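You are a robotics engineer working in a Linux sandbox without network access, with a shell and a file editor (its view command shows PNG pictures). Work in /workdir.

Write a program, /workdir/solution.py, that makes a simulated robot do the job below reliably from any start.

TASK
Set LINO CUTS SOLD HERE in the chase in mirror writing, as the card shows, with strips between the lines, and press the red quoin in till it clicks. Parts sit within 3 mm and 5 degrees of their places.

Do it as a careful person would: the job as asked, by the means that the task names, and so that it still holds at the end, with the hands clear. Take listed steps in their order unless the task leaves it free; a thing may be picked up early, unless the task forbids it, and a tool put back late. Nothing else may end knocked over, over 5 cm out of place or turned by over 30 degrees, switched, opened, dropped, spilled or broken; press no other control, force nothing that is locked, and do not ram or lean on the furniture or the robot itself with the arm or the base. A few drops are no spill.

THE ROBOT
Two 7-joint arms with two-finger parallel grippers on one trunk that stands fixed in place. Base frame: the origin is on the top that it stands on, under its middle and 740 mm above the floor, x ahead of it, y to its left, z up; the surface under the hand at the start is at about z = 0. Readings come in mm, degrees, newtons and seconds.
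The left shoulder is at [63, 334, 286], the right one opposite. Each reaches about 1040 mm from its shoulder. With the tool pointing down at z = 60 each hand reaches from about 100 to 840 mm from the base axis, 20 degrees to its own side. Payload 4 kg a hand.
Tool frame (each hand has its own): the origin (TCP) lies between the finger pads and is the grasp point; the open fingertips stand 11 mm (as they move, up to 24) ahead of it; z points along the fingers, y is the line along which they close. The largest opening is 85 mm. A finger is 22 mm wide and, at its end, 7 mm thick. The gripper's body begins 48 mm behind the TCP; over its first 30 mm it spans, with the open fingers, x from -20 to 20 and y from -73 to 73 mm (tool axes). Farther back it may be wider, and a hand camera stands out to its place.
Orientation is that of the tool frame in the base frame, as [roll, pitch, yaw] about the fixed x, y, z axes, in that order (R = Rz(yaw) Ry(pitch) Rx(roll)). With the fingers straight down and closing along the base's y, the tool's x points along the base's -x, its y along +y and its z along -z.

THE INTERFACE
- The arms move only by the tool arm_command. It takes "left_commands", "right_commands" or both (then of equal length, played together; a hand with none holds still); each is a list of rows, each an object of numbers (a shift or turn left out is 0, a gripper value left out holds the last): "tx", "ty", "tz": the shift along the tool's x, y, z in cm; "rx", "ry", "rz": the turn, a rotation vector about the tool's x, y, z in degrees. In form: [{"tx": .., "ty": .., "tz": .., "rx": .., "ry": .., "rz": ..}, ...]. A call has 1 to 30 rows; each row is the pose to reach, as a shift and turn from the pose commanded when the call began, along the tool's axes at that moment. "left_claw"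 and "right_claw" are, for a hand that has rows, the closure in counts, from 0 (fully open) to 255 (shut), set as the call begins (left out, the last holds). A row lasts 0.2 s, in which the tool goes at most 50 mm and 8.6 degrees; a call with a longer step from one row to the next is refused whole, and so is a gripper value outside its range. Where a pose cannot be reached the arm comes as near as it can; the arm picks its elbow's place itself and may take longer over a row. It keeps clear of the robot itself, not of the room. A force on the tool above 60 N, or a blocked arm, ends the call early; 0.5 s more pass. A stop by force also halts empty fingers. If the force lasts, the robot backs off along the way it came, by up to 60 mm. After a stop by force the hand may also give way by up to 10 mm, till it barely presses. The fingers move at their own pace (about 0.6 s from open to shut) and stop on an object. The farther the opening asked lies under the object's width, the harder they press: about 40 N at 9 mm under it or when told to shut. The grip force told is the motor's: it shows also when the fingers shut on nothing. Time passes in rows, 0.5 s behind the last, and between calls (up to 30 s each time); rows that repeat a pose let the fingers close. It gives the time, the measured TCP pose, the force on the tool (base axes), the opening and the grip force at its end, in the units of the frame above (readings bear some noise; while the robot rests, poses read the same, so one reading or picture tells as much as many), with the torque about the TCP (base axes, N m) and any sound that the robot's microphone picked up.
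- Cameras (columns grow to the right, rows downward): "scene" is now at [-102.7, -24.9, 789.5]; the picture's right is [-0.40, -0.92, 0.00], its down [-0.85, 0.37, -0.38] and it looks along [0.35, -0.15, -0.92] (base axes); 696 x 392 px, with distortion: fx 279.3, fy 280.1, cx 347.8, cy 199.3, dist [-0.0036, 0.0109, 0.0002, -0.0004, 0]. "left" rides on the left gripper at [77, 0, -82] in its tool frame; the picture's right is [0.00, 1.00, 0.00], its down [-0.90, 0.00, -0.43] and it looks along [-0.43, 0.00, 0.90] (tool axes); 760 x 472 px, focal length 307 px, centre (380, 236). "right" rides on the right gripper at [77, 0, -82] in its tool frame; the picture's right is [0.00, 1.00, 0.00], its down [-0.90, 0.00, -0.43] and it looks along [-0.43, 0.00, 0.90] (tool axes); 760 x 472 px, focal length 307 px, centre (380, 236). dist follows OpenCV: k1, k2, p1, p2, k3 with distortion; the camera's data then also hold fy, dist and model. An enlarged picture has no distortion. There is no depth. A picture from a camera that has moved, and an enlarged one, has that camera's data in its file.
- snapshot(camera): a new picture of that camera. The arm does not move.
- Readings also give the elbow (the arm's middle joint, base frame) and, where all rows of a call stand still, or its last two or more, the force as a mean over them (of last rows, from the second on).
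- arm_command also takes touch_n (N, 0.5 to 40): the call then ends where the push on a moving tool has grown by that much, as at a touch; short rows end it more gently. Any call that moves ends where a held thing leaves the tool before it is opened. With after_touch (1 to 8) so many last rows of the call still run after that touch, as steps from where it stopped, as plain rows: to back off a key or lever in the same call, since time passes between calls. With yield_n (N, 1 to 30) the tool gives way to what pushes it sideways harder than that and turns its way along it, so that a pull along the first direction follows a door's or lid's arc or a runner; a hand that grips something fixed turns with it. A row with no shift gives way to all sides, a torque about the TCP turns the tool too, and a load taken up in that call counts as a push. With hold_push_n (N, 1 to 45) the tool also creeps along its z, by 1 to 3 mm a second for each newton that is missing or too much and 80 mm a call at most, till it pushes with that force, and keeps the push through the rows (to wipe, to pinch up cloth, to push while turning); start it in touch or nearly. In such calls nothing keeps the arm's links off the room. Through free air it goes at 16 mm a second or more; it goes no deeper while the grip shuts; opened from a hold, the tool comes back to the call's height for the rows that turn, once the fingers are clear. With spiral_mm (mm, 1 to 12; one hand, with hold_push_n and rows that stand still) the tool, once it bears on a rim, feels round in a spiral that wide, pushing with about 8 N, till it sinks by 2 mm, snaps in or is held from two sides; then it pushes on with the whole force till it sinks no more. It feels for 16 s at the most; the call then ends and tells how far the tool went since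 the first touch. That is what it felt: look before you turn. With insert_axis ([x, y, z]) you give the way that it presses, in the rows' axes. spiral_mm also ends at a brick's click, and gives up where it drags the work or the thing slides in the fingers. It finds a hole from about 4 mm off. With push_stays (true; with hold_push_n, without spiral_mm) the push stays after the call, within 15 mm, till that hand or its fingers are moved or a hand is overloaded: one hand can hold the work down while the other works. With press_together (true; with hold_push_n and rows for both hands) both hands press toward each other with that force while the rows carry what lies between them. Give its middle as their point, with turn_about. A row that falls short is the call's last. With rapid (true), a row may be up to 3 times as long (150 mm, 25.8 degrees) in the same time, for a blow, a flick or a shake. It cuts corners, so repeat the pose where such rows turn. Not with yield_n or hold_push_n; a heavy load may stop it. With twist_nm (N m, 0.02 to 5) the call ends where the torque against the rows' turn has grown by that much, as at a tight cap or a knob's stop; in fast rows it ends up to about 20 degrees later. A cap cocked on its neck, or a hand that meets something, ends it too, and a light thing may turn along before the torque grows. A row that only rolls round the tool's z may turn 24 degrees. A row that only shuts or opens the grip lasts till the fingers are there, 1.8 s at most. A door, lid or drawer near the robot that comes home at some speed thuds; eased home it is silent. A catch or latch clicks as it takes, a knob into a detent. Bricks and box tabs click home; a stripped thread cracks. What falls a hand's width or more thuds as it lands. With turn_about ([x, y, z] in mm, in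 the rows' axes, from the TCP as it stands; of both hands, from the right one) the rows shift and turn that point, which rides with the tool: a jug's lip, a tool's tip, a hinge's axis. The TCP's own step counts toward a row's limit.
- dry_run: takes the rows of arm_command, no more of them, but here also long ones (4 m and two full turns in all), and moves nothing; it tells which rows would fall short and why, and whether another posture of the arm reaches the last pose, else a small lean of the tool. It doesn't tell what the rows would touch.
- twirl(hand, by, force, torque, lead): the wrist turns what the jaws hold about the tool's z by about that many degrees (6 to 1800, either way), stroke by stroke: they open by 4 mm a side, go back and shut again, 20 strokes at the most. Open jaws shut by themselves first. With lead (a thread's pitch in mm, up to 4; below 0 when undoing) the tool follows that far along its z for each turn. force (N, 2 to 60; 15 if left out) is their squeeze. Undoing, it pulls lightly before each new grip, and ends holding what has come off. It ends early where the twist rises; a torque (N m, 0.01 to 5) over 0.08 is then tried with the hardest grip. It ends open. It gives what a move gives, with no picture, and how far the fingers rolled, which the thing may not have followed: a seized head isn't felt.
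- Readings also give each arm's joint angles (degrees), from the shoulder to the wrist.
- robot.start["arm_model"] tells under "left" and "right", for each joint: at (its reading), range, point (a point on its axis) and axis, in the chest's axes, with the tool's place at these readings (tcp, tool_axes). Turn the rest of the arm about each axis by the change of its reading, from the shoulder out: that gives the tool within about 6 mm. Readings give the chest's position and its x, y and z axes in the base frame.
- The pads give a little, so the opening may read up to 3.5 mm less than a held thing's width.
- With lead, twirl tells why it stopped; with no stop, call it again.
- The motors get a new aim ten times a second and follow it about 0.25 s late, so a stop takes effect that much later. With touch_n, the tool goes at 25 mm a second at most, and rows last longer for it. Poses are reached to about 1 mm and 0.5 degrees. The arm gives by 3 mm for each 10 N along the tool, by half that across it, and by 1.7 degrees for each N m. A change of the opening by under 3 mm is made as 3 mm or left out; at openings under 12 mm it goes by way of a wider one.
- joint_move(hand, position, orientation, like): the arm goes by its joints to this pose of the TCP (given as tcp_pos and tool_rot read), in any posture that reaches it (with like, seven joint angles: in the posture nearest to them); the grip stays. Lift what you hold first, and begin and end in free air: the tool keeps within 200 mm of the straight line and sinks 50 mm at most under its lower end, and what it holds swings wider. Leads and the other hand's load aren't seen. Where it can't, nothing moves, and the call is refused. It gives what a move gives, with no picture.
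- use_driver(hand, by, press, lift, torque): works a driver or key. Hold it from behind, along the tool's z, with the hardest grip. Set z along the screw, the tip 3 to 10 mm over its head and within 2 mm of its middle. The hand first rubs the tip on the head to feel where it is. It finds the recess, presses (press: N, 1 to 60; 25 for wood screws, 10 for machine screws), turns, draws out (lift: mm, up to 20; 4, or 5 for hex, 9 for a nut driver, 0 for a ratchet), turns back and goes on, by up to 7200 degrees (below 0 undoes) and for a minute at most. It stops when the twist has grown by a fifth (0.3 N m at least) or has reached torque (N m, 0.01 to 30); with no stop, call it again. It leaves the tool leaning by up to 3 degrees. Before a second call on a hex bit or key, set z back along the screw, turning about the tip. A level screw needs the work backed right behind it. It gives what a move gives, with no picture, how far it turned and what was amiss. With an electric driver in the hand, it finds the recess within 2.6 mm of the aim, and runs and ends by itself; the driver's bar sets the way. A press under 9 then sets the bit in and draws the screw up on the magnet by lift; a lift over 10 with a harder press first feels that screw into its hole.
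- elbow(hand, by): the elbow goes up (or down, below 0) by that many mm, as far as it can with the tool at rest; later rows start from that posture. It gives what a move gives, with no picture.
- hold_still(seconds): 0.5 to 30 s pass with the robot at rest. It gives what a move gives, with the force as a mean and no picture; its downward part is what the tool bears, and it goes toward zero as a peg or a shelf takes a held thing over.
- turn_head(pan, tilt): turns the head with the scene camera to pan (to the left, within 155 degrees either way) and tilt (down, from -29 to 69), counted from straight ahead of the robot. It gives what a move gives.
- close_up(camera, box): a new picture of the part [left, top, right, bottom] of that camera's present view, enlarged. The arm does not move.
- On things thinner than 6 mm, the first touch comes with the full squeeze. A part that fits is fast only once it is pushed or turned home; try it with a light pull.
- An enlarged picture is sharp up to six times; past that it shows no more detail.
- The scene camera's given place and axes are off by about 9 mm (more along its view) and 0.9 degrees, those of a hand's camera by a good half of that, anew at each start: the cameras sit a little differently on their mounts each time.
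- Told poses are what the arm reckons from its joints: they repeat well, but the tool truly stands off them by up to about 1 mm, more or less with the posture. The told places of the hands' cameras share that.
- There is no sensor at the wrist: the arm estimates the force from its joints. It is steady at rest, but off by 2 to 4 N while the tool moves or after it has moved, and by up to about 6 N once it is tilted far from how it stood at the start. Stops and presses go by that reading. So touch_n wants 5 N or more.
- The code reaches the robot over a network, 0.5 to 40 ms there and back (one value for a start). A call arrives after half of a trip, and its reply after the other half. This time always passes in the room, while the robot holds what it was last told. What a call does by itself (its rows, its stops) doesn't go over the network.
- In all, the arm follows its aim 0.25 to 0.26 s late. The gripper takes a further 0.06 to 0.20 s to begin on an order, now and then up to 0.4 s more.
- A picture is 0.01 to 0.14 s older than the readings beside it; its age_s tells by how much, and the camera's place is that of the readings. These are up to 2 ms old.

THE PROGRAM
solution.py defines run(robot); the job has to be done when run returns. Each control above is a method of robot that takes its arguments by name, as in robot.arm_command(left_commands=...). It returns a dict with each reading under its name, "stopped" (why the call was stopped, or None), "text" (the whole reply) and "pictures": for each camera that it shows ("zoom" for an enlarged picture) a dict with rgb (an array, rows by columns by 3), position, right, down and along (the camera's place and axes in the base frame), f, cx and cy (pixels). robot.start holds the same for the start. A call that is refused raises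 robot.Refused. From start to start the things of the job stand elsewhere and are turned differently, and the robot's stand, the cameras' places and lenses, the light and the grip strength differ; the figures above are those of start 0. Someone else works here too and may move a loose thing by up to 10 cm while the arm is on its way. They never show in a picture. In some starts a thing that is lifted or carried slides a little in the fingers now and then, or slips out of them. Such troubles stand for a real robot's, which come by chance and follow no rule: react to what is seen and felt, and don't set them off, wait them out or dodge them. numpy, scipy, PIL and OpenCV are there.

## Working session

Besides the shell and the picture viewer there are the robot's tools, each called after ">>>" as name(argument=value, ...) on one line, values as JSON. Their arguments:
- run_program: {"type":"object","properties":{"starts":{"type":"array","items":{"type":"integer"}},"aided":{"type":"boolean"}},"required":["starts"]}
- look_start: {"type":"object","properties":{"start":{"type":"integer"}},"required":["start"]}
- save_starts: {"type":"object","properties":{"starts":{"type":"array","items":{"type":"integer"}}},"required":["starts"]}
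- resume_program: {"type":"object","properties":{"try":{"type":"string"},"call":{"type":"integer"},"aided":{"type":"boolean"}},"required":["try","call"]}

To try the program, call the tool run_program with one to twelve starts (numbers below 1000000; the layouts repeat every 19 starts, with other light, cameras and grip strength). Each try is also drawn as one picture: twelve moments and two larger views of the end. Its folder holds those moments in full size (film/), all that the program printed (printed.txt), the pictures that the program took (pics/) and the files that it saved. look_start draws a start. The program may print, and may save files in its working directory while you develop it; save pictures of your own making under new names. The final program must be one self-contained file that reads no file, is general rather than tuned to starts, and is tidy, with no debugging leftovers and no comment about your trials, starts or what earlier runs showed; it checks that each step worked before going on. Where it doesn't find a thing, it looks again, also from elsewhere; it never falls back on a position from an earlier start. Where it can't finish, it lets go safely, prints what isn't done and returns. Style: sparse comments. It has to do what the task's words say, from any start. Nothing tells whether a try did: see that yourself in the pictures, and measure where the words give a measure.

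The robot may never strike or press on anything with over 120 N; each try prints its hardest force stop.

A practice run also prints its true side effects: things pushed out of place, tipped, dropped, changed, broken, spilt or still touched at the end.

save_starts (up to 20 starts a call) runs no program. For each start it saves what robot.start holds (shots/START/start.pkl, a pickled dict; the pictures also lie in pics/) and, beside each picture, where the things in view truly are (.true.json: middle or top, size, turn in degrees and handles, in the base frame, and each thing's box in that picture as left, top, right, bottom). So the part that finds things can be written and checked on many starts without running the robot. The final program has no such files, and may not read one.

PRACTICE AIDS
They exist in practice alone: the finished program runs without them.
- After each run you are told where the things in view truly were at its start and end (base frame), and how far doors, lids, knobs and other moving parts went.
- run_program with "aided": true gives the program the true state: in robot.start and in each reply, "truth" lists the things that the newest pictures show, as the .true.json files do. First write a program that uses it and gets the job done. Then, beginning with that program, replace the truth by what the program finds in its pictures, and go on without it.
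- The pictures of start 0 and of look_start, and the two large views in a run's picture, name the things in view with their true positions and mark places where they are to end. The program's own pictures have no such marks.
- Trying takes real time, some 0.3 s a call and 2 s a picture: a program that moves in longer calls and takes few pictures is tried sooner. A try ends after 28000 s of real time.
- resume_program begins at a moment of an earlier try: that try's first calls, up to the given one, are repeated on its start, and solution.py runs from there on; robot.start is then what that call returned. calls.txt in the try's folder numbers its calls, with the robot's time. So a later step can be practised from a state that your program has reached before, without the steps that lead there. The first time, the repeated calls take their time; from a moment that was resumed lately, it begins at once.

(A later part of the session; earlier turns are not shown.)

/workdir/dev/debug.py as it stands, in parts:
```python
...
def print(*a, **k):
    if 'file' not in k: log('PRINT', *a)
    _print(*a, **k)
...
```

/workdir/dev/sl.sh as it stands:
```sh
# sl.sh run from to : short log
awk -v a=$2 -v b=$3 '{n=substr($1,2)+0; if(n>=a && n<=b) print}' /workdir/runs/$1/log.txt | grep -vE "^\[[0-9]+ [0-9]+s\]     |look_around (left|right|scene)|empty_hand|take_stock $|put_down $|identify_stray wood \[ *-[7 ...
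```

View /workdir/pics/a.png

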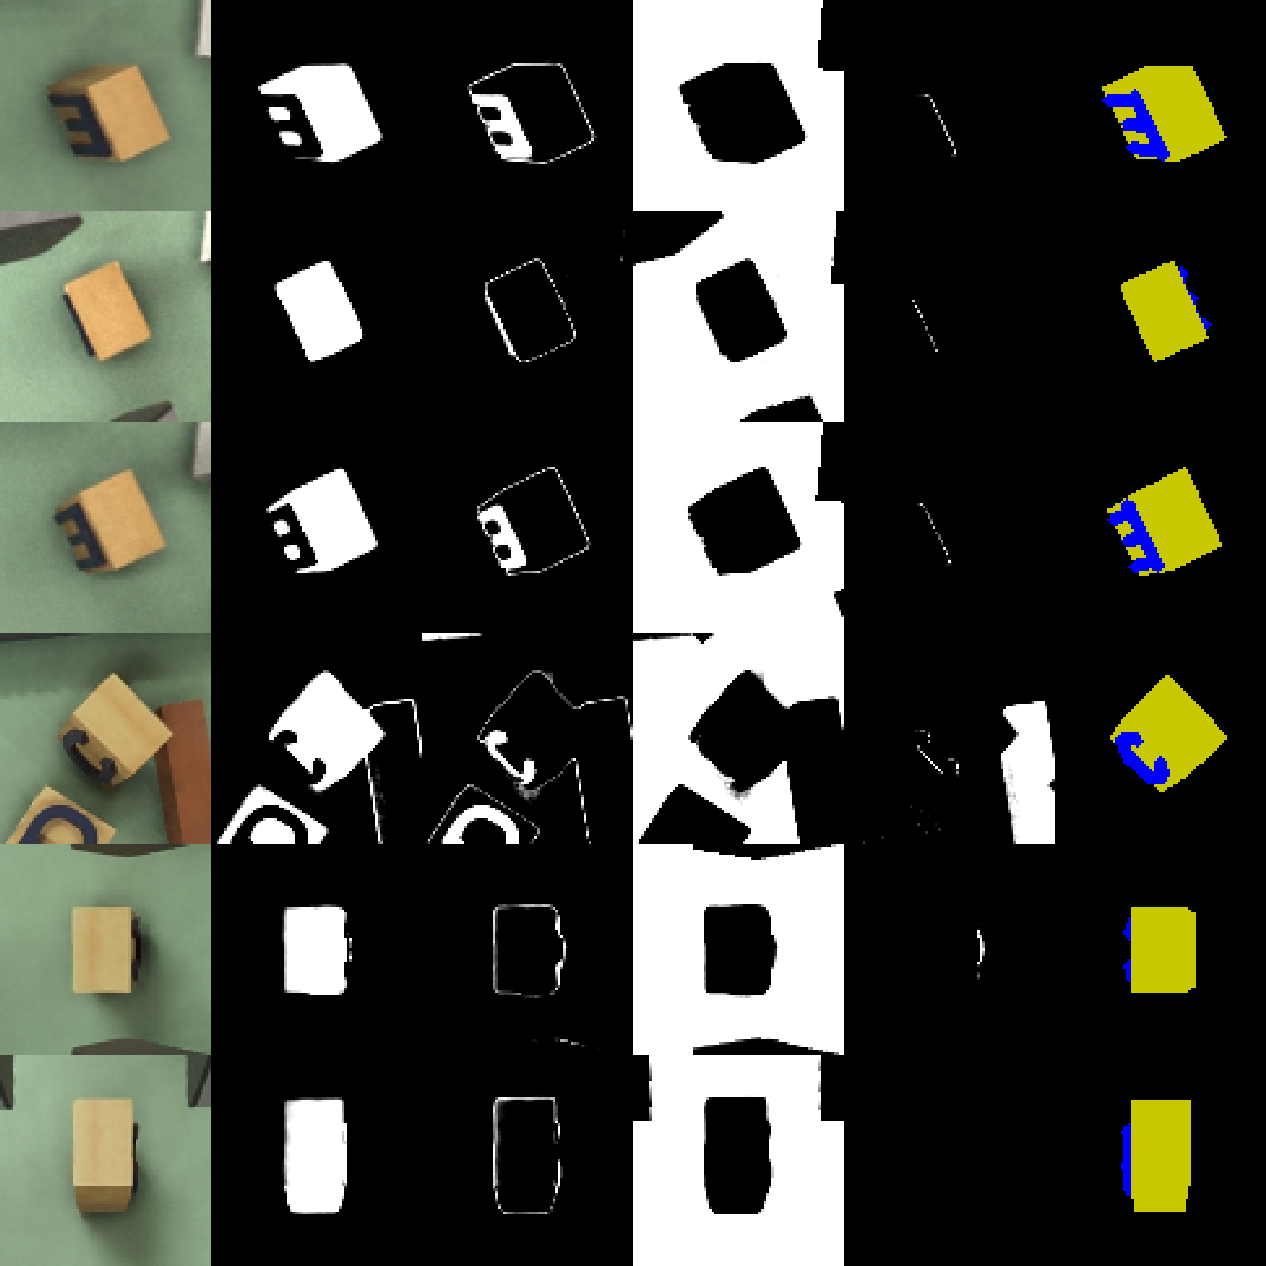

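```bash
cd /workdir; bash dev/sl.sh 020_start13 330 600 200 | head -90; echo; echo ----; grep -n "does not sit in its place" runs/020_start9/log.txt
```

```text
330 approach left C [ 197.1 -353.9 0. 168.9] tool [ 198. -350. 33. 79. -10. 2.] open 49
338 approach -> False [ 184.4 -360.5 0. 168.2] slant 0.0
338 fetch C
345 approach left C [ 184.4 -360.5 0. 168.2] tool [ 186. -352. 32. -102. -20. 4.] open 49
356 identify_stray wood [ 156. -456. 12.]
356 identify_stray wood [ 90. -387. 12.]
356 look_around -> 15 unclear [[156.0, -456.0], [90.0, -387.0]]
356 approach -> False [ 184.4 -360.5 0. 168.2] slant 0.0
356 fetch C
363 approach left C [ 209.5 -347.6 -0. 168.5] tool [ 210. -343. 33. 79. -10. 2.] open 49
374 look_around -> 15 unclear []
374 approach -> False [ 209.5 -347.6 -0. 168.5] slant 0.0
374 fetch C
381 approach left C [ 184.1 -360.2 0. 168.5] tool [ 186. -356. 33. -115. -9. 4.] open 49
392 identify_stray wood [ 327. -642. 12.]
392 identify_stray wood [ 150. -456. 12.]
392 identify_stray wood [ 144. -237. 12.]
392 look_around -> 15 unclear [[327.0, -642.0], [150.0, -456.0], [144.0, -237.0]]
392 approach -> False [ 184.1 -360.2 0. 168.5] slant 0.0
392 fetch C
399 approach left C [ 209.9 -351.9 -0. 169. ] tool [ 211. -348. 33. -101. -10. 2.] open 49
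405 approach -> True [ 209.2 -348.3 -0. 168.3] slant 0.0
422 put_down -> [400. -25. 0. 0.] slant 0
422 approach left C [400. -25. 0. 0.] tool [399. -25. 37. 180. 0. 0.] open 54
428 approach -> True [408.2 -26.4 -0. -0.7] slant 0.0
431 place C
432 HELD first C [-0. 0. -0. -0. -0. 0.] [0.25]
432 PRINT Trying again: the C does not sit well in the fingers.
440 DROP C 41 [ -74.9 -164.4 42.5 -35.8]
440 PRINT Trying again: (injected) C dropped.
450 look_around -> 15 unclear []
454 SET strip [ 0. -0. -0.] 0 
455 look_around -> 15 unclear []
455 take_stock -> done 5
455 TRUTH letter c block [284.0, -223.0, 12.0] -101.0 [ -87. -155. 12.]
455 approach left C [ 285.2 -222.1 0. -101.5] tool [ 285. -221. 37. 79. -0. 0.] open 54
463 approach -> True [ 270.9 -229.2 -0. -102. ] slant 0.0
466 place C
467 HELD first C [ 0. -0. 0. 0. -0. -0.] [0.24]
467 PRINT Trying again: the C does not sit well in the fingers.
479 put_down -> [425. -25. 0. 0.] slant 0
484 look_around -> 15 unclear []
488 SET strip [-0. 0. 0.] 0 
491 identify_stray wood [ 327. -180. 12.]
491 look_around -> 15 unclear [[327.0, -180.0]]
491 take_stock -> done 5
491 approach right C [418.5 -21.9 0. -0. ] tool [418. -22. 37. -0. -0. -0.] open 54
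493 approach -> True [417.3 -22.7 0. -0.5] slant 0.0
496 place C
497 HELD first C [-0.13 -0.47 0. 0. 0. -0.57] [0.71]
502 HELD later C [-0.26 -0.08 -0.06 -0.04 -0.01 0.02] [0.65, 0.66, 0.24, 0.14, 0.13, 0.14, 0.06, 0.0]
507 SET C [-0.08 -0.24 -0.24] 0.68 
507 approach right U [302.2 41.1 0. -2.9] tool [302. 41. 37. -3. -0. 0.] open 54
509 approach -> True [293.2 39.2 0. -3.4] slant 0.0
512 place U
513 HELD first U [ 0.02 0.01 -0. -0. -0. -0.17] [0.65]
523 HELD later U [-0.09 0.13 0.25 0.03 -0.31 -0.01] [0.66, 0.59, 0.17, 0.17, 0.12, 0.08, 0.1, 0.09]
528 SET U [-0.23 -0.24 0.3 ] 0.86 
528 approach right T [ 466. -332.9 0. -63.6] tool [ 466. -332. 37. -64. 0. -0.] open 54
530 approach -> True [ 467.3 -332.6 0. -63.7] slant 0.0
533 place T
534 HELD first T [-0.15 -0.39 0. 0. -0. -1.11] [0.94]
538 DROP T 81 [-82.2 -14.2 41.9 -5. ]
538 PRINT Trying again: (injected) T dropped.
545 identify_stray wood [ 423. -129. 12.]
545 identify_stray -> T [ 417.1 -128.1 29. -12. ] slant 180.0
545 look_around -> 13 T(417,-128,-12,z29,s180) unclear []
549 SET C [-0.44 0.39 0.73] 0.9 
549 SET U [-0.11 0.28 0.28] 0.88 
551 identify_stray wood [ 327. -180. 12.]
551 identify_stray wood [ 414. -123. 12.]
551 identify_stray -> T [ 401.7 -123.3 18.5 -12. ] slant 90.0
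551 look_around -> 13 T(402,-123,-12,z18,s90) unclear [[327.0, -180.0]]
551 take_stock -> done 7
551 TRUTH letter t block [409.0, -128.0, 31.0] -107.0 [-58. -1. 31.]
551 fetch T
555 approach left T [ 401.7 -123.3 18.5 -12. ] tool [ 413. -126. 43. -102. 0. -0.] open 47.0
561 approach -> True [ 408.8 -124.6 18.5 -16. ] slant 90.0
574 put_down -> [ 430.8 -15. 12.5 -120. ] slant 90
574 fetch T
578 approach left T [ 430.8 -15. 12.5 -120. ] tool [ 417. -40. 29. -120. 39. -23.] open 54
583 approach -> False [ 435.3 -36.8 12.5 -118. ] slant 90.0
583 fetch T
588 approach left T [ 435.3 -36.8 12.5 -118. ] tool [441. -27. 37. 152. 0. -0.] open 47.0
599 identify_stray wood [339. -84. 12.]
599 identify_stray wood [429. -42. 12.]
599 identify_stray -> T [ 433.9 -33.6 12.5 -116. ] slant 90.0
599 identify_stray wood [321. 90. 12.]
599 identify_stray strip [ 462. -120. 12.]
599 identify_stray strip [303. 93. 12.]

----
432:[382 605s] PRINT Trying again: the S does not sit in its place.
462:[404 634s] PRINT Trying again: the S does not sit in its place.
491:[425 660s] PRINT Trying again: the S does not sit in its place.
```

```bash
cd /workdir; bash dev/sl.sh 020_start13 0 330 220 | head -90; echo; echo ----; bash dev/sl.sh 020_start9 340 470 200
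```

```text
0 get_bearings 
11 calibrate_hand left
42 calibrate_hand -> [13.03 -7.68 1.08 0.24 0.55 0.95] [ 424.3 -205.1 0. -42.3]
42 calibrate_hand right
61 calibrate_hand -> [-1.54 -5.64 -0.91 -0.24 -0.36 0.45] [ 452.1 -165.7 -0. -42.1]
68 find_card 
68 get_bearings -> scene [ 5.88 -3.54 1.28 -0.02 0.38 0.06] boards {'card': array([ 801., -317., 0., -46.]), 'sheet': array([508., 4., 0., -36.])} wall [434.9 427.4 0. -45.5]
68 search ['L', 'I', 'N', 'O', 'strip', 'C', 'U', 'T', 'S', 'D', 'H', 'E', 'R', 'quoin']
76 look_around -> 20 unclear []
76 approach right L [ 594.6 -593.9 -0. -77.9] tool [ 594. -592. 37. -78. 0. -0.] open 54
79 approach -> True [ 596.3 -592.4 0. -78. ] slant 0.0
82 place L
83 HELD first L [-0.38 -0.64 0. 0. 0. -0.39] [0.58]
88 HELD later L [-0.04 0.17 0.23 0.07 -0.12 0.03] [0.71, 0.72, 0.47, 0.47, 0.36, 0.34, 0.33, 0.22]
93 SET L [-0.57 -0.02 -0.55] 0.71 
93 approach right I [ 602.4 -241.5 0. 96.5] tool [ 603. -247. 37. 96. 0. 0.] open 54
97 approach -> True [ 601.2 -239.1 0. 96.1] slant 0.0
100 place I
101 HELD first I [ 0.49 -0.48 0. 0. 0. -0.49] [1.0]
108 HELD later I [-0.38 0.19 -0.3 0.04 0.25 0.11] [0.99, 1.0, 0.0, 0.27, 0.0, 0.27, 0.27, 0.0]
113 SET I [-0.34 -0.34 -0.01] 1.0 
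113 approach right N [206.3 -42. 0. 26.7] tool [206. -42. 37. 27. -0. 0.] open 54
116 approach -> True [204.7 -42.9 0. 26.4] slant 0.0
119 place N
120 HELD first N [-0.56 -0.95 0. 0. -0. -0.71] [0.81]
124 DROP N 31 [-33.9 96.7 44. -2.7]
124 PRINT Trying again: (injected) N dropped.
131 identify_stray wood [492. -93. 12.]
131 identify_stray -> N [487. -86.5 21. -40. ] slant 90.0
131 look_around -> 18 N(487,-87,-40,z21,s90) unclear []
136 SET L [0.57 1.02 0.32] 0.66 
136 SET I [-0.4 -0.95 0.1 ] 0.9 
138 identify_stray wood [489. -87. 12.]
138 identify_stray -> N [485.2 -84.9 21. -40. ] slant 90.0
138 look_around -> 18 N(485,-85,-40,z21,s90) unclear []
138 take_stock -> done 2
138 TRUTH letter n block [476.0, -94.0, 21.0] 140.0 [-31. 70. 21.]
138 fetch N
143 approach left N [485.2 -84.9 21. -40. ] tool [ 469. -104. 45. 50. 23. -19.] open 56
153 approach -> False [462.8 -92.7 29. -40. ] slant 180.0
153 fetch N
158 approach left N [462.8 -92.7 29. -40. ] tool [ 452. -105. 34. -130. 34. -29.] open 56
166 approach -> False [491.9 -90.7 34. 9.1] slant 90.0
166 fetch N
171 approach left N [491.9 -90.7 34. 9.1] tool [ 467. -110. 46. -142. 37. -47.] open 54
176 approach -> False [494.7 -91.5 21. -42. ] slant 90.0
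176 fetch N
181 approach left N [494.7 -91.5 21. -42. ] tool [ 487. -100. 45. 138. -0. 0.] open 47.0
186 approach -> True [ 480.1 -101. 21. -38. ] slant 90.0
195 put_down -> [430.8 -15. 15. -30. ] slant 90
195 fetch N
199 approach left N [430.8 -15. 15. -30. ] tool [ 417. -39. 32. -120. 39. -23.] open 56
204 approach -> False [428.9 -27.3 15. -30. ] slant 90.0
204 fetch N
209 approach right N [428.9 -27.3 15. -30. ] tool [420. -9. 32. 150. -23. -39.] open 47.0
216 approach -> False [427.2 -9.1 15. -32. ] slant 90.0
216 fetch N
225 approach left N [427.2 -9.1 15. -32. ] tool [ 410. -36. 27. -122. 51. -32.] open 56
229 approach -> True [437.9 -11.9 15. -30. ] slant 90.0
256 put_down -> [ 600. -200. 0. 90.] slant 0
256 approach right N [ 600. -200. 0. 90.] tool [ 600. -200. 37. 90. 0. 0.] open 54
264 approach -> True [ 602.3 -197.5 0. 89.4] slant 0.0
267 place N
268 HELD first N [ 0.63 0.51 0. -0. 0. -1.03] [0.7]
277 HELD later N [-0.33 0.32 0.28 0.07 -0.47 0.19] [0.68, 0.54, 0.25, 0.13, 0.12, 0.09, 0.15, 0.15]
282 SET N [-0.63 -0.2 -0.53] 0.8 
282 approach right O [ 400. -525.8 0. 99.2] tool [ 400. -526. 37. 99. 0. 0.] open 54
287 approach -> True [ 402.1 -524.7 0. 99.4] slant 0.0
290 place O
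291 HELD first O [-0.26 -0.06 0. 0. -0. -0.48] [0.75]
297 HELD later O [-0.23 0.11 0.2 -0.02 -0.47 0.08] [0.72, 0.6, 0.51, 0.22, 0.17, 0.15, 0.1, 0.12]
302 SET O [-0.1 -0.3 -0.43] 0.79 
302 approach right strip [ 583.6 -299.8 0. 136. ] tool [ 584. -300. 29. 136. -0. -0.] open 40
307 approach -> True [ 584.3 -298.7 0. 136.3] slant 0.0
310 place strip
311 HELD first strip [-0.05 -0.51 0. 0. -0. -0.51] [0.8]
317 HELD later strip [-0.46 0.08 0.18 -0.01 0.07 -0.05] [1.0, 1.0, 0.95, 1.0, 0.91, 0.32, 0.31, 0.29]
326 SET strip [ 0. -0. -0.] 0 
326 fetch C
330 approach left C [ 197.1 -353.9 0. 168.9] tool [ 198. -350. 33. 79. -10. 2.] open 49

----
342 SET C [-0.18 -0.13 0.74] 1.0 
342 SET U [-0.3 -0.2 0.23] 1.0 
343 look_around -> 13 unclear []
343 take_stock -> done 7
343 TRUTH letter t block [401.0, 21.0, 12.0] 8.0 [-95. 25. 12.]
343 approach right T [400.4 22.4 0. 7.8] tool [ 399. 22. 37. -172. -0. -0.] open 54
345 approach -> True [400.7 21.5 0. 7.8] slant 0.0
348 place T
349 HELD first T [ 0.05 0.58 0. -0. -0. -0.47] [0.9]
353 HELD later T [-0.08 -0.14 0.21 -0.04 0.17 0.08] [0.91, 0.91, 0.12, 0.18, 0.12, 0.14, 0.17, 0.0]
358 SET T [-1.02 -0.07 0.33] 0.96 
358 approach right S [296.5 -36.7 0. 112.8] tool [296. -34. 37. 113. -0. -0.] open 54
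360 approach -> True [298.3 -37.9 0. 113.1] slant 0.0
363 place S
364 HELD first S [-0.08 -0.58 0. -0. 0. -0.61] [0.92]
368 HELD later S [-0.14 -0.29 0.15 -0.15 -0.24 -0. ] [0.91, 0.9, 0.74, 0.15, 0.12, 0.12, 0.09, 0.07]
373 SET S [-1.06 -2.52 0.22] 0.82 NO
376 SET S [-0.22 -2.77 0.72] 1.0 NO
381 SET S [-0.16 -2.72 0.99] 1.0 NO
382 PRINT Trying again: the S does not sit in its place.
387 identify_stray wood [453.5 37.5 12. ]
387 identify_stray -> S [459.1 37.2 -0.1 8.6] slant 7.3
387 look_around -> 12 unclear []
390 SET C [-0.15 -0.12 0.66] 1.0 
390 SET U [-0.16 -0.26 0.04] 1.0 
390 SET T [-0.38 -0.06 0.22] 0.99 
392 identify_stray wood [450.5 34.5 12. ]
392 identify_stray -> S [455. 38.5 6. 9.7] slant 0.0
392 look_around -> 12 S(455,39,10,z6,s0) unclear []
392 take_stock -> done 8
396 SET S [-1.12 -2.59 1.18] 0.86 NO
399 SET S [-0.19 -2.73 1.02] 1.0 NO
403 SET S [-0.14 -2.71 0.77] 1.0 NO
404 PRINT Trying again: the S does not sit in its place.
409 identify_stray wood [453.5 37.5 12. ]
409 identify_stray -> S [458.8 37.2 0.4 8.5] slant 7.4
409 look_around -> 12 unclear []
412 SET C [-0.19 -0.14 0.56] 1.0 
412 SET U [-0.19 -0.33 0.11] 1.0 
412 SET T [-0.41 -0.12 0.07] 0.99 
414 identify_stray wood [450.5 34.5 12. ]
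414 identify_stray -> S [454.8 38.7 6. 9.7] slant 0.0
414 look_around -> 12 S(455,39,10,z6,s0) unclear []
414 take_stock -> done 8
417 SET S [-1.06 -2.61 0.3 ] 0.93 NO
420 SET S [-0.18 -2.8 0.89] 1.0 NO
424 SET S [-0.16 -2.72 0.83] 1.0 NO
425 PRINT Trying again: the S does not sit in its place.
430 identify_stray wood [453.5 37.5 12. ]
430 identify_stray -> S [459.1 37.2 -0. 8.4] slant 7.5
430 look_around -> 12 unclear []
433 SET C [-0.18 -0.22 0.41] 1.0 
433 SET U [-0.21 -0.3 -0.1 ] 1.0 
433 SET T [-0.43 -0.15 0.28] 1.0 
435 identify_stray wood [450.5 34.5 12. ]
435 identify_stray -> S [455.3 38.5 6. 9.8] slant 0.0
435 look_around -> 12 S(455,38,10,z6,s0) unclear []
435 take_stock -> done 8
435 approach right S [455.3 38.5 6. 9.8] tool [ 453. 38. 43. -170. -0. 0.] open 46
437 approach -> True [454.3 37.6 6. 8.9] slant 0.0
440 place S
441 HELD first S [ 0.02 0.08 0. 0. 0. -1.2 ] [0.78]
445 HELD later S [0.04 0.11 0.1 0.03 0.3 0.03] [0.9, 0.91, 0.91, 0.11, 0.11, 0.11, 0.08, 0.08]
450 SET S [-0.98 -0.64 0. ] 0.81 
450 approach right strip [161.4 93.6 -0. 0. ] tool [ 161. 94. 29. -180. -0. -0.] open 40
452 approach -> True [162.3 93.1 0. 0.1] slant 0.0
455 place strip
456 HELD first strip [-0.06 0.34 0. 0. 0. -0.25] [0.74]
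460 HELD later strip [ 0.08 0.06 0.54 0.06 0.09 -0.05] [1.0, 1.0, 1.0, 0.92, 1.0, 0.91, 0.39, 0.38]
469 SET strip [0. 0. 0.] 0 
469 fetch S
```

```bash
cd /workdir; awk '{n=substr($1,2)+0; if(n>=366 && n<=374) print}' runs/020_start9/log.txt | cut -c1-260; echo; grep -h "get_bearings ->" runs/0{16,18,19,20}*/log.txt | cut -c1-90 | awk '{print}' | head -60; echo; grep -h "SET [A-Z] " runs/0{18,19,20}*/log.txt | sed -E 's/.*SET ([A-Z]) \[ *([-0-9.]+) +([-0-9.]+) +([-0-9.]+) *\] ([0-9.]+).*/\1 \2 \3 \4 \5/' | awk '$5>0.5{n++; if($3<-1.5)a++; if($3<-2)b++; if($3<-2.4)c++; if($2<-2)d++; if($2<-2.6)e++} END{print n,a,b,c,d,e}'
```

```text
[366 582s]     r 13  [449.7, 35.4, 78.0] [179.9, -0.2, 10.0] F [-1.6, 3.7, 0.7] gap 30.1 q [ 34  45 -16  85  15  51 -45] 
[368 583s]   HELD later S [-0.14 -0.29  0.15 -0.15 -0.24 -0.  ] [0.91, 0.9, 0.74, 0.15, 0.12, 0.12, 0.09, 0.07]
[369 584s]     r 3  [449.7, 36.1, 66.8] [179.9, -0.7, 9.9] F [-1.3, 4.2, 2.5] gap 30.1 q [ 34  46 -16  86  16  49 -46] 
[370 590s]     r 20 {'touch_n': 12} [451.7, 36.9, 43.3] [179.7, -0.4, 10.2] F [-1.7, 1.0, 7.2] gap 30.1 q [ 34  49 -15  86  16  47 -46] 
[371 592s]     r 3 {'right_claw': 142} [451.5, 36.8, 43.2] [179.7, -0.3, 10.2] F [0.1, 4.3, 3.1] gap 38.1 q [ 34  49 -15  86  16  47 -46] 
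[372 592s]     r 3  [451.8, 39.6, 64.7] [179.8, -0.4, 10.2] F [0.7, 3.2, 0.5] gap 38.1 q [ 34  47 -16  85  16  50 -45] 
[373 593s]   SET S [-1.06 -2.52  0.22] 0.82 NO
[374 597s]     r 12 {'right_claw': 1} [441.5, 1.5, 115.8] [179.8, -14.9, 70.1] F [0.6, 3.5, 1.1] gap 85.2 q [ 11  38 -38 104  28  34   8] 

[43 68s] get_bearings -> scene [ 5.19  4.7  11.14 -0.53  0.71 -0.62] boards {'sheet': arra
[48 74s] get_bearings -> scene [ 3.85 -3.59 -5.52 -0.61  0.12 -0.21] boards {'sheet': arra
[65 72s] get_bearings -> scene [ 4.82 -2.4   4.73  0.07  0.46 -0.09] boards {'sheet': arra
[43 55s] get_bearings -> scene [-1.01  0.47  5.32 -0.79 -0.1  -1.15] boards {'sheet': arra
[37 50s] get_bearings -> scene [-1.08 -1.6  -7.31 -0.06  0.45 -0.05] boards {'sheet': arra
[45 69s] get_bearings -> scene [-5.68 -6.47 -0.48  0.38  0.03  0.01] boards {'sheet': arra
[65 99s] get_bearings -> scene [  7.19  10.2  -10.49   0.18   1.33  -0.96] boards {'sheet'
[38 50s] get_bearings -> scene [-4.24 -6.1   2.82 -0.36 -0.49  0.28] boards {'sheet': arra
[48 93s] get_bearings -> scene [ 6.65 -8.38 -3.5  -0.21 -0.13 -0.51] boards {'card': array
[45 87s] get_bearings -> scene [-6.53 -6.86  2.34 -0.7  -1.37  0.06] boards {'card': array
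[40 67s] get_bearings -> scene [-1.1  -2.93 -1.33 -0.24 -0.28 -0.49] boards {'sheet': arra
[49 103s] get_bearings -> scene [  7.37  -5.82 -18.33   0.56  -0.56  -0.08] boards {'card'
[46 90s] get_bearings -> scene [ 3.26  0.07  8.09 -0.32  0.69 -0.93] boards {'card': array
[48 94s] get_bearings -> scene [ 3.8  -7.33  2.63 -0.45 -0.45  0.78] boards {'card': array
[44 66s] get_bearings -> scene [-1.65  0.61  5.71 -0.78 -0.11 -0.85] boards {'sheet': arra
[60 80s] get_bearings -> scene [ 4.55  1.15 -4.16 -0.24 -0.32 -0.4 ] boards {'card': array
[46 91s] get_bearings -> scene [-2.83  1.37 -8.4  -0.66 -0.27 -1.4 ] boards {'card': array
[43 91s] get_bearings -> scene [-7.62  1.35 -7.7  -1.15  0.13  0.05] boards {'card': array
[46 88s] get_bearings -> scene [  2.95  10.25 -14.09  -0.1   -0.71  -0.53] boards {'card':
[45 85s] get_bearings -> scene [-5.47 -7.6   0.43 -0.67 -0.63 -1.83] boards {'card': array
[44 111s] get_bearings -> scene [-6.77 -7.94  2.68 -0.79 -1.36 -0.06] boards {'card': arra
[51 114s] get_bearings -> scene [  7.21  -6.1  -18.1    0.51  -0.53   0.23] boards {'card'
[46 103s] get_bearings -> scene [ 2.05 -0.67  8.04 -0.29  0.77 -0.42] boards {'card': arra
[49 107s] get_bearings -> scene [ 3.62 -7.69  2.51 -0.48 -0.44  0.79] boards {'card': arra
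[44 108s] get_bearings -> scene [ 1.29  4.25  5.25 -0.12  0.19  0.99] boards {'card': arra
[50 119s] get_bearings -> scene [-0.37 -0.08  8.02  0.05  0.67  0.14] boards {'card': arra
[37 82s] get_bearings -> scene [  1.72   0.16 -15.2    0.85   0.87   0.27] boards {'sheet'
[42 100s] get_bearings -> scene [-0.57 -3.94 -5.32  0.58  1.05 -0.27] boards {'card': arra
[41 83s] get_bearings -> scene [ -1.09   5.86 -11.11  -0.06  -0.82  -0.77] boards {'card':
[43 102s] get_bearings -> scene [-8.79 -0.3  -7.02 -1.06  0.19  0.6 ] boards {'card': arra
[45 103s] get_bearings -> scene [  3.32  10.37 -14.27  -0.1   -0.73  -0.53] boards {'card'
[45 101s] get_bearings -> scene [-5.85 -7.68 -0.01 -0.62 -0.59 -1.46] boards {'card': arra
[48 110s] get_bearings -> scene [ 6.97 -7.71 -2.38 -0.11 -0.18 -1.22] boards {'card': arra
[45 97s] get_bearings -> scene [-6.72 -6.77  2.54 -0.66 -1.35  0.31] boards {'card': array
[40 76s] get_bearings -> scene [ 0.77 -3.62 -1.15 -0.28 -0.26 -1.25] boards {'sheet': arra
[68 102s] get_bearings -> scene [ 5.88 -3.54  1.28 -0.02  0.38  0.06] boards {'card': arra
[49 109s] get_bearings -> scene [  6.84  -5.79 -18.57   0.47  -0.47   0.44] boards {'card'
[59 93s] get_bearings -> scene [ 3.4   1.23 -3.75 -0.21 -0.24 -0.04] boards {'card': array
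[50 107s] get_bearings -> scene [ 0.17  0.02  7.77  0.1   0.64 -0.21] boards {'card': arra
[46 99s] get_bearings -> scene [-3.83  0.66 -8.36 -0.64 -0.2  -1.16] boards {'card': array
[45 98s] get_bearings -> scene [  2.79  10.67 -14.25  -0.1   -0.7   -0.35] boards {'card':
[62 127s] get_bearings -> scene [  7.56  10.1  -10.66   0.2    1.3   -1.18] boards {'card'
[45 95s] get_bearings -> scene [-6.   -7.75 -0.09 -0.61 -0.58 -1.37] boards {'card': array
[40 79s] get_bearings -> scene [-4.19 -6.02  3.15 -0.34 -0.47  0.13] boards {'sheet': arra

935 21 18 16 6 6
```

```bash
cd /workdir; grep "SET [A-Z] " runs/0{15,16,18,19,20}*/log.txt | sed -E 's/runs\/([0-9a-z_]+)\/log.txt:\[([0-9]+) .*SET ([A-Z]) \[ *([-0-9.]+) +([-0-9.]+) +([-0-9.]+) *\] ([0-9.]+)(.*)/\1 \2 \3 \4 \5 \6 \7 \8/' | awk '$7>0.5 && ($5<-1.3 || $4<-1.8 || $4>1.8 || $5>1.5)'; grep -c "SET [A-Z] " runs/0{15,16,18,19,20}*/log.txt | awk -F: '{n+=$2}END{print n}'
```

```text
016_start0 117 I 0.49 -1.65 1.39 0.66  
016_start13 580 I -0.19 1.56 0.14 0.93  
016_start13 580 N -0.46 1.63 0.41 0.83  
016_start17 105 I 0.25 -1.51 -0.15 1.0  
016_start3 584 E -0.2 -1.35 0.14 0.98  
016_start3 584 E -0.44 -1.46 0.36 0.85  
016_start3 613 E -0.13 -1.7 0.19 0.86  
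016_start3 613 R -0.13 -1.46 -0.35 0.97  
016_start3 613 E -0.4 -1.48 -0.33 0.98  
018_start14 301 O -3.17 -2.26 -0.31 0.86  NO
018_start14 307 O -3.64 -1.83 0.31 0.91  NO
018_start14 310 O -3.72 -2.39 -0.06 1.0  NO
018_start16 205 U -2.91 -3.61 0.22 0.7  NO
018_start16 207 U -2.77 -4.37 0.9 0.91  NO
018_start16 210 U -2.64 -3.88 0.17 0.99  NO
019_start15 115 I -0.97 -3.89 0.03 1.0  NO
019_start15 117 I -0.37 -4.15 0.2 0.99  NO
019_start15 122 I -0.52 -3.93 0.23 1.0  NO
019_start15 204 I -1.59 -5.13 -0.3 0.93  NO
019_start20 363 L 0. -1.5 0.6 0.99  
019_start5 627 H 0.24 -1.49 -0.05 0.78  
019_start5 627 E -0.11 -1.5 0.05 0.99  
019_start5 627 R -0.2 -1.48 -0.45 0.92  
019_start6 485 H -0.18 -1.45 0.16 0.96  
019_start6 485 E -0.42 -1.79 0.26 0.96  
020_start20 1120 D -0.29 -1.54 0.4 0.87  
020_start9 373 S -1.06 -2.52 0.22 0.82  NO
020_start9 376 S -0.22 -2.77 0.72 1.0  NO
020_start9 381 S -0.16 -2.72 0.99 1.0  NO
020_start9 396 S -1.12 -2.59 1.18 0.86  NO
020_start9 399 S -0.19 -2.73 1.02 1.0  NO
020_start9 403 S -0.14 -2.71 0.77 1.0  NO
020_start9 417 S -1.06 -2.61 0.3 0.93  NO
020_start9 420 S -0.18 -2.8 0.89 1.0  NO
020_start9 424 S -0.16 -2.72 0.83 1.0  NO
1199
```

```bash
cd /workdir; grep "fit see_chase" runs/0{16,18,19,20}*/log.txt | sed -E 's/runs\/([0-9a-z_]+)\/log.txt:\[([0-9]+) [0-9]+s\] +fit see_chase/\1 \2/' | awk '{print $NF}' | sort -n | uniq -c | tr '\n' ' '; echo; grep "fit see_chase" runs/0{16,18,19,20}*/log.txt | sed -E 's/runs\/([0-9a-z_]+)\/log.txt:\[([0-9]+) [0-9]+s\] +fit see_chase/\1 \2/' | awk '$NF<0.62' | head -40; grep -h "calibrate_hand ->" runs/0{16,18,19,20}*/log.txt | cut -d'>' -f2 | cut -c1-48 | awk -F'[][ ]+' '{printf "%s %s %s | ", $2,$3,$4}'
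```

```text
      1 0.48       2 0.54       1 0.59       1 0.6       2 0.62       1 0.63       1 0.64       3 0.66       2 0.67       2 0.68       1 0.69       1 0.7       5 0.71       4 0.72       2 0.73       3 0.74       2 0.75 
016_start3 571 [-0.03 -0.07  0.19  0.26  0.36 -0.02] 0.59
018_start4 552 [-0.14 -0.13  0.32  0.03  0.56  0.11] 0.54
019_start28 427 [ 0.11 -0.   -0.05 -0.08  0.05 -0.06] 0.54
019_start28 545 [-0.13 -0.17  0.24 -0.07  0.41  0.04] 0.6
020_start18 778 [-0.17 -0.07 -0.08 -0.03  0.25 -0.02] 0.48
-4.35 4.21 -4.05 | -2.29 5.19 4.16 | 1.81 4.16 -4.72 | -3.59 -1.31 4.34 | 1.57 -0.81 2.42 | -1.81 -5.11 -0.98 | 1.77 -2.01 7.9 | 3.9 -1.42 -3.76 | -7.13 4.63 -2.5 | 1.19 -1.32 -0.16 | 0. 0. 0. | -0.73 5.32 5.43 | 2.6 1.38 6.85 | 4.25 3.4 6.6 | -2.67 0.69 6.63 | 2.79 2.8 0.8 | -0.79 -1.78 -1.09 | 1.36 6.72 3.18 | -5.14 5.27 0.34 | 0.12 0.14 3.67 | -6.55 -3.65 2.31 | 4.14 1.8 2.14 | 2.45 0.38 -3.56 | -2.07 -6.19 1.42 | 0.92 -2.74 7.86 | -2.91 -0.3 4.78 | -1.22 0.08 -3.85 | 0.34 2.08 -6.29 | -4.26 1.19 -0.48 | 1.61 1.2 7.58 | 0.83 -1.75 3.31 | -0.83 -1.63 -1.45 | 0.62 2.74 0.16 | 1.9 -1.1 -9.17 | -5.65 0.61 8.54 | 2.5 2.77 0.7 | -1.29 -1.9 -1.12 | -4.83 5.23 0.39 | 0.12 -0.65 3.58 | -6.38 -2.92 2.5 | 4.69 1.78 2.14 | 2.58 0.56 -3.55 | -1.45 -7.54 1.32 | 0.5 -1.32 4.07 | -1.67 1.66 -7.77 | 2.71 -8.01 -3.91 | 3.51 -1.58 -5.28 | -4.56 2.76 4.06 | -0.63 0.4 6.04 | -1.37 3.33 -5.66 | 4.08 1.16 -3.13 | 0.94 2.06 7.72 | -0.02 -2.01 3.35 | -0.98 -1.07 -1.33 | 0.55 1.89 -0.01 | 1.9 -1. -9.14 | -5.85 0.82 8.5 | 3.71 3.82 6.79 | -2.67 0.37 6.68 | 3.26 2.34 0.69 | -0.92 -1.81 -1.17 | 1.31 6.43 3.07 | 13.03 -7.68 1.08 | -1.54 -5.64 -0.91 | -4.21 5.25 0.45 | 0.5 0.3 3.75 | -3.36 -0.08 4.76 | -0.2 -0.56 -3.95 | 2.59 -7.78 -3.91 | 3.21 -1.75 -5.33 | 0.6 2.95 -6.22 | -4.07 1.65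 -0.63 | -1.27 -0.96 -1.38 | 0.99 2.47 0.12 | 0. 0. 0. | -1.27 4.75 5.33 | 2.25 -1.4 -9.26 | -5.18 0.39 8.58 | 2.28 1.02 6.78 | 
```

```bash
cd /workdir; cat dev/mock.py; cat dev/mockall.sh; python3 - <<'E'
import json
for c in ['scene']:
    d=json.load(open('/workdir/shots/0/pics/000_scene.true.json'))
    print([ (t['name'],t.get('size')) for t in d['things']][:4], d.keys())
E
```

```text
# kinematic mock: checks that planning gets through every layout
exec(open('/workdir/dev/lib.py').read())
import os
class Fake:
    def __init__(s,st):
        s.start=st; s.Refused=KeyError; s.T={h:frame(*st[h+'_tcp_pos'],*st[h+'_tool_rot'][::-1]) for h in('left','right')}; s.gap=dict(left=85.,right=85.); s.rows=0; s.calls=0; s.hold=None
    def reply(s):
        r=dict(stopped=None,heard='snap')
        for h,T in s.T.items():
            e,b,l,_=posture(h,T[None]); r.update({h+'_tcp_pos':T[:3,3],h+'_tool_rot':Rotation.from_matrix(T[:3,:3]).as_euler('xyz',degrees=True),h+'_finger_gap':s.gap[h],h+'_contact_force':[0,0,0],h+'_elbow':e[0],h+'_joint angles':[0]*6+[l[0]*(1 if h=='left' else -1)]})
        return r
    def arm_command(s,**k):
        h='left' if 'left_commands' in k else 'right'; rows=k[h+'_commands']; s.rows+=len(rows); s.calls+=1
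        prev=np.eye(4)
        for r in rows:
            P=twist(np.array([r[x] for x in('tx','ty','tz','rx','ry','rz')])*[10,10,10,1,1,1]); d=untwist(relative(prev,P)); prev=P
            if np.linalg.norm(d[:3])>50 or np.linalg.norm(d[3:])>8.6: print('   TOO LONG',d)
        s.T[h]=s.T[h]@P
        if h+'_claw' in k: s.gap[h]=max(np.interp(-k[h+'_claw'],-np.array((255,220,190,160,100,0)),(0,11.2,22,32,52,85.2)),s.hold or 0)
        return s.reply()
    def elbow(s,**k): return s.reply()
    def turn_head(s,**k): return s.reply()
def parts_of(s):
    d=start(s); P=[Part(k,p) for k,p in truth(s) if k in SIZE]; Q=[]
    for p in P:
        if all(apart(p.pose,q.pose)>10 for q in Q): Q.append(p)
    for h in('left','right'):
        p=d['pictures'][h]; g=white_balance(p['rgb'])
        if g is None: continue
        v=View(p,np.zeros(6),g); v.hide_fingers(frame(*d[h+'_tcp_pos'],*d[h+'_tool_rot'][::-1]),85)
        for n,q in spots(v,(np.array([-200,-850]),np.array([1100,850])),frame(5000)):
            x=identify(v,kinds_of(n),q)
            if x and all(apart(x.pose,q.pose)>20 for q in Q): Q.append(x)
    return Q
def world(s):
    f=f'/workdir/dev/world{s}.pkl'
    if not os.path.exists(f):
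        d=start(s); p=d['pictures']['scene']; B={}; v=View(p,np.zeros(6),white_balance(p['rgb']),room_of(B))
        for n in BOARDS:
            b,sc=find_board(v,n)
            if sc>.45: B[n]=b
        pickle.dump((B,find_wall(v,B),table_outline(v),[(p.kind,p.pose) for p in parts_of(s)]),open(f,'wb'))
    return pickle.load(open(f,'rb'))
QUOIN=pickle.load(open('/workdir/dev/quoins.pkl','rb')) if os.path.exists('/workdir/dev/quoins.pkl') else {}
class Blind:
    def unscreened(s,p): return np.ones(1,bool)
def hook(job,slot): pass
def mock(s,shuffle=0):
    B,W,O,parts=world(s); rob=Fake(start(s)); rob.start=dict(rob.start,**rob.reply()); job=Job(rob); room=job.room; room.boards,room.wall,room.outline=B,W,O
    room.chase=[x for k,x in truth(s) if k=='chase'][0]; room.chase=room.chase@frame(yaw=90)@frame(y=-16.3) if False else room.chase@frame(y=-16.3)
    rng=np.random.default_rng(shuffle)
    if shuffle: parts=[(k,p@frame(yaw=rng.uniform(0,360)*(k in WIDTH))) for k,p in parts]
    if s in QUOIN: parts=[p for p in parts if p[0]!='quoin']+[('quoin',frame(*QUOIN[s],0,rng.uniform(0,360)) if s!=17 else frame(770,178,0,3))]
    if shuffle%2 or s in QUOIN and s!=17: parts=[(k,p@stance(k,roll=90) if k=='quoin' else p) for k,p in parts]
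    if shuffle>=10: parts=[(k,p@stances(k)[rng.integers(len(stances(k)))] if k!='quoin' and rng.random()<.3 else p) for k,p in parts]
    log=[]; t=time.time()
    for a in job.arms: b=a.tool; a.get_clear(); a.at_rest=a.bulk(); log.append(f'{(a.tool[:3,3]-b[:3,3]).round()}')
    for a in job.arms: a.park(); log.append(f'park{state_of(a.tool)[:4].round()}')
    if 'card' not in B: B['card']=frame(*{2:(842,190),9:(847,191),12:(806,182),17:(838,195)}[s])
    for a in job.arms:
        if room.off_wall(SHOULDER[a.side])>250:
            job.use(a); off=room.chase[:3,3]-SHOULDER[a.side]; out=np.degrees(np.arctan2(off[1],off[0]))
            n=sum(a.face(room.chase[:3,3],dd,out+tt) for tt,dd in ((50, 260), (120, 190), (180, 310), (240, 190), (310, 240))); a.calibrated=n>=3; log.append(f'cal{n}')
    job.clear_hands(); room.doubt=14.; room.loose=[Part(k,p) for k,p in parts]
    job.missing=lambda: []; job.refresh=lambda v: list(room.loose); job.misplaced=lambda a,s:[]; job.see_chase=lambda v,s: room.chase; job.look_around=lambda c:None; job.find_chase_again=lambda:None
    for a in job.arms: a.camera.look=lambda:Blind(); a.see_held=lambda:None
    def tm(view):
        x,y=np.meshgrid(np.arange(-200,201)*5.+400,np.arange(-240,241)*5.); pts=np.dstack([x,y,0*x]); bare=np.zeros(x.shape,np.uint8)
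        px=lambda p: np.round((np.asarray(p)[:,:2]-(-600,-1200))/5).astype(np.int32)
        cv2.fillConvexPoly(bare,px(O),1)
        rect=lambda P,a,b,c,d: cv2.fillConvexPoly(bare,px(apply(P,[(a,c,0),(b,c,0),(b,d,0),(a,d,0)])),0)
        rect(room.chase,-68,68,-112,142); rect(frame(),-400,90,-60,60)
        for h in SHOULDER.values(): rect(frame(*h[:2]),-150,120,-70,70)
        for n,b in B.items(): rect(b,-BOARDS[n][0]/2,BOARDS[n][0]/2,0,400)
        for p in room.loose: rect(p.pose,-SIZE[p.kind][0]/2,SIZE[p.kind][0]/2,-15,15)
        return bare,pts
    globals()['table_map']=tm; job.scene.look=lambda:None
    pick=job.pick
    def pk(a,g):
        rob.hold=g.width; pick(a,g); rob.hold=None; lean=np.linalg.norm(state_of(a.tool)[4:]); log.append(a.side[0].lower()+g.part.kind[0]+(f'/{lean:.0f}' if lean>1 else ''))
    job.pick=pk
    globals()['print']=lambda *a: log.append('<'+' '.join(map(str,a))+'>')
    job.take_stock=job.empty_hand
    for slot in job.slots:
        if not any(p.kind==slot.kind for p in room.loose): room.done.append(slot); log.append('-'); continue
        job.remaining=lambda: [x for x in job.slots[job.slots.index(slot):] if x not in room.done]
        try:
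            room.doubt=14.
            for _ in range(12):
                if slot not in room.done:
                    try: job.advance(slot)
                    except Trouble as e: log.append(f'<{e}>'); job.empty_hand()
            if slot not in room.done: raise Lost('loop')
        except Lost as e: log.append(f'!!!{e} {[p.pose[:2,3].round() for p in room.loose if p.kind==slot.kind]}'); room.done.append(slot); hook(job,slot); room.loose=[p for p in room.loose if p not in [p for p in room.loose if p.kind==slot.kind][:1]]; job.left.held=job.right.held=None
    del globals()['print']
    print(s,' '.join(log),f'| rows {rob.rows} calls {rob.calls} cpu {time.time()-t:.0f}',flush=True)
if __name__=='__main__':
    for a in sys.argv[1:]:
        s,_,sh=a.partition(':')
        try: mock(int(s),int(sh or 0))
        except Trouble as e: globals().pop('print',0); print(s,'TROUBLE',e)
export OMP_NUM_THREADS=1 OPENBLAS_NUM_THREADS=1
cd /workdir; a=""; b=""; i=0
for x in "$@"; do if [ $((i%2)) = 0 ]; then a="$a $x"; else b="$b $x"; fi; i=$((i+1)); done
python3 dev/mock.py $a > /tmp/a.txt 2>&1 &
python3 dev/mock.py $b > /tmp/b.txt 2>&1; wait
cat /tmp/a.txt /tmp/b.txt | sed -e 's/park\[ *135. *-\?610. *400. *-\?15.\]//g' -e 's/\[-\?0. -\?0. -\?0.\]//g' | cut -c1-600 | sort -n
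[('type chase', [129.0, 252.0, 18.0]), ('letter l block', [24.0, 30.0, 23.0]), ('letter i block', [16.0, 30.0, 23.0]), ('letter n block', [32.0, 30.0, 23.0])] dict_keys(['time_s', 'things'])
```

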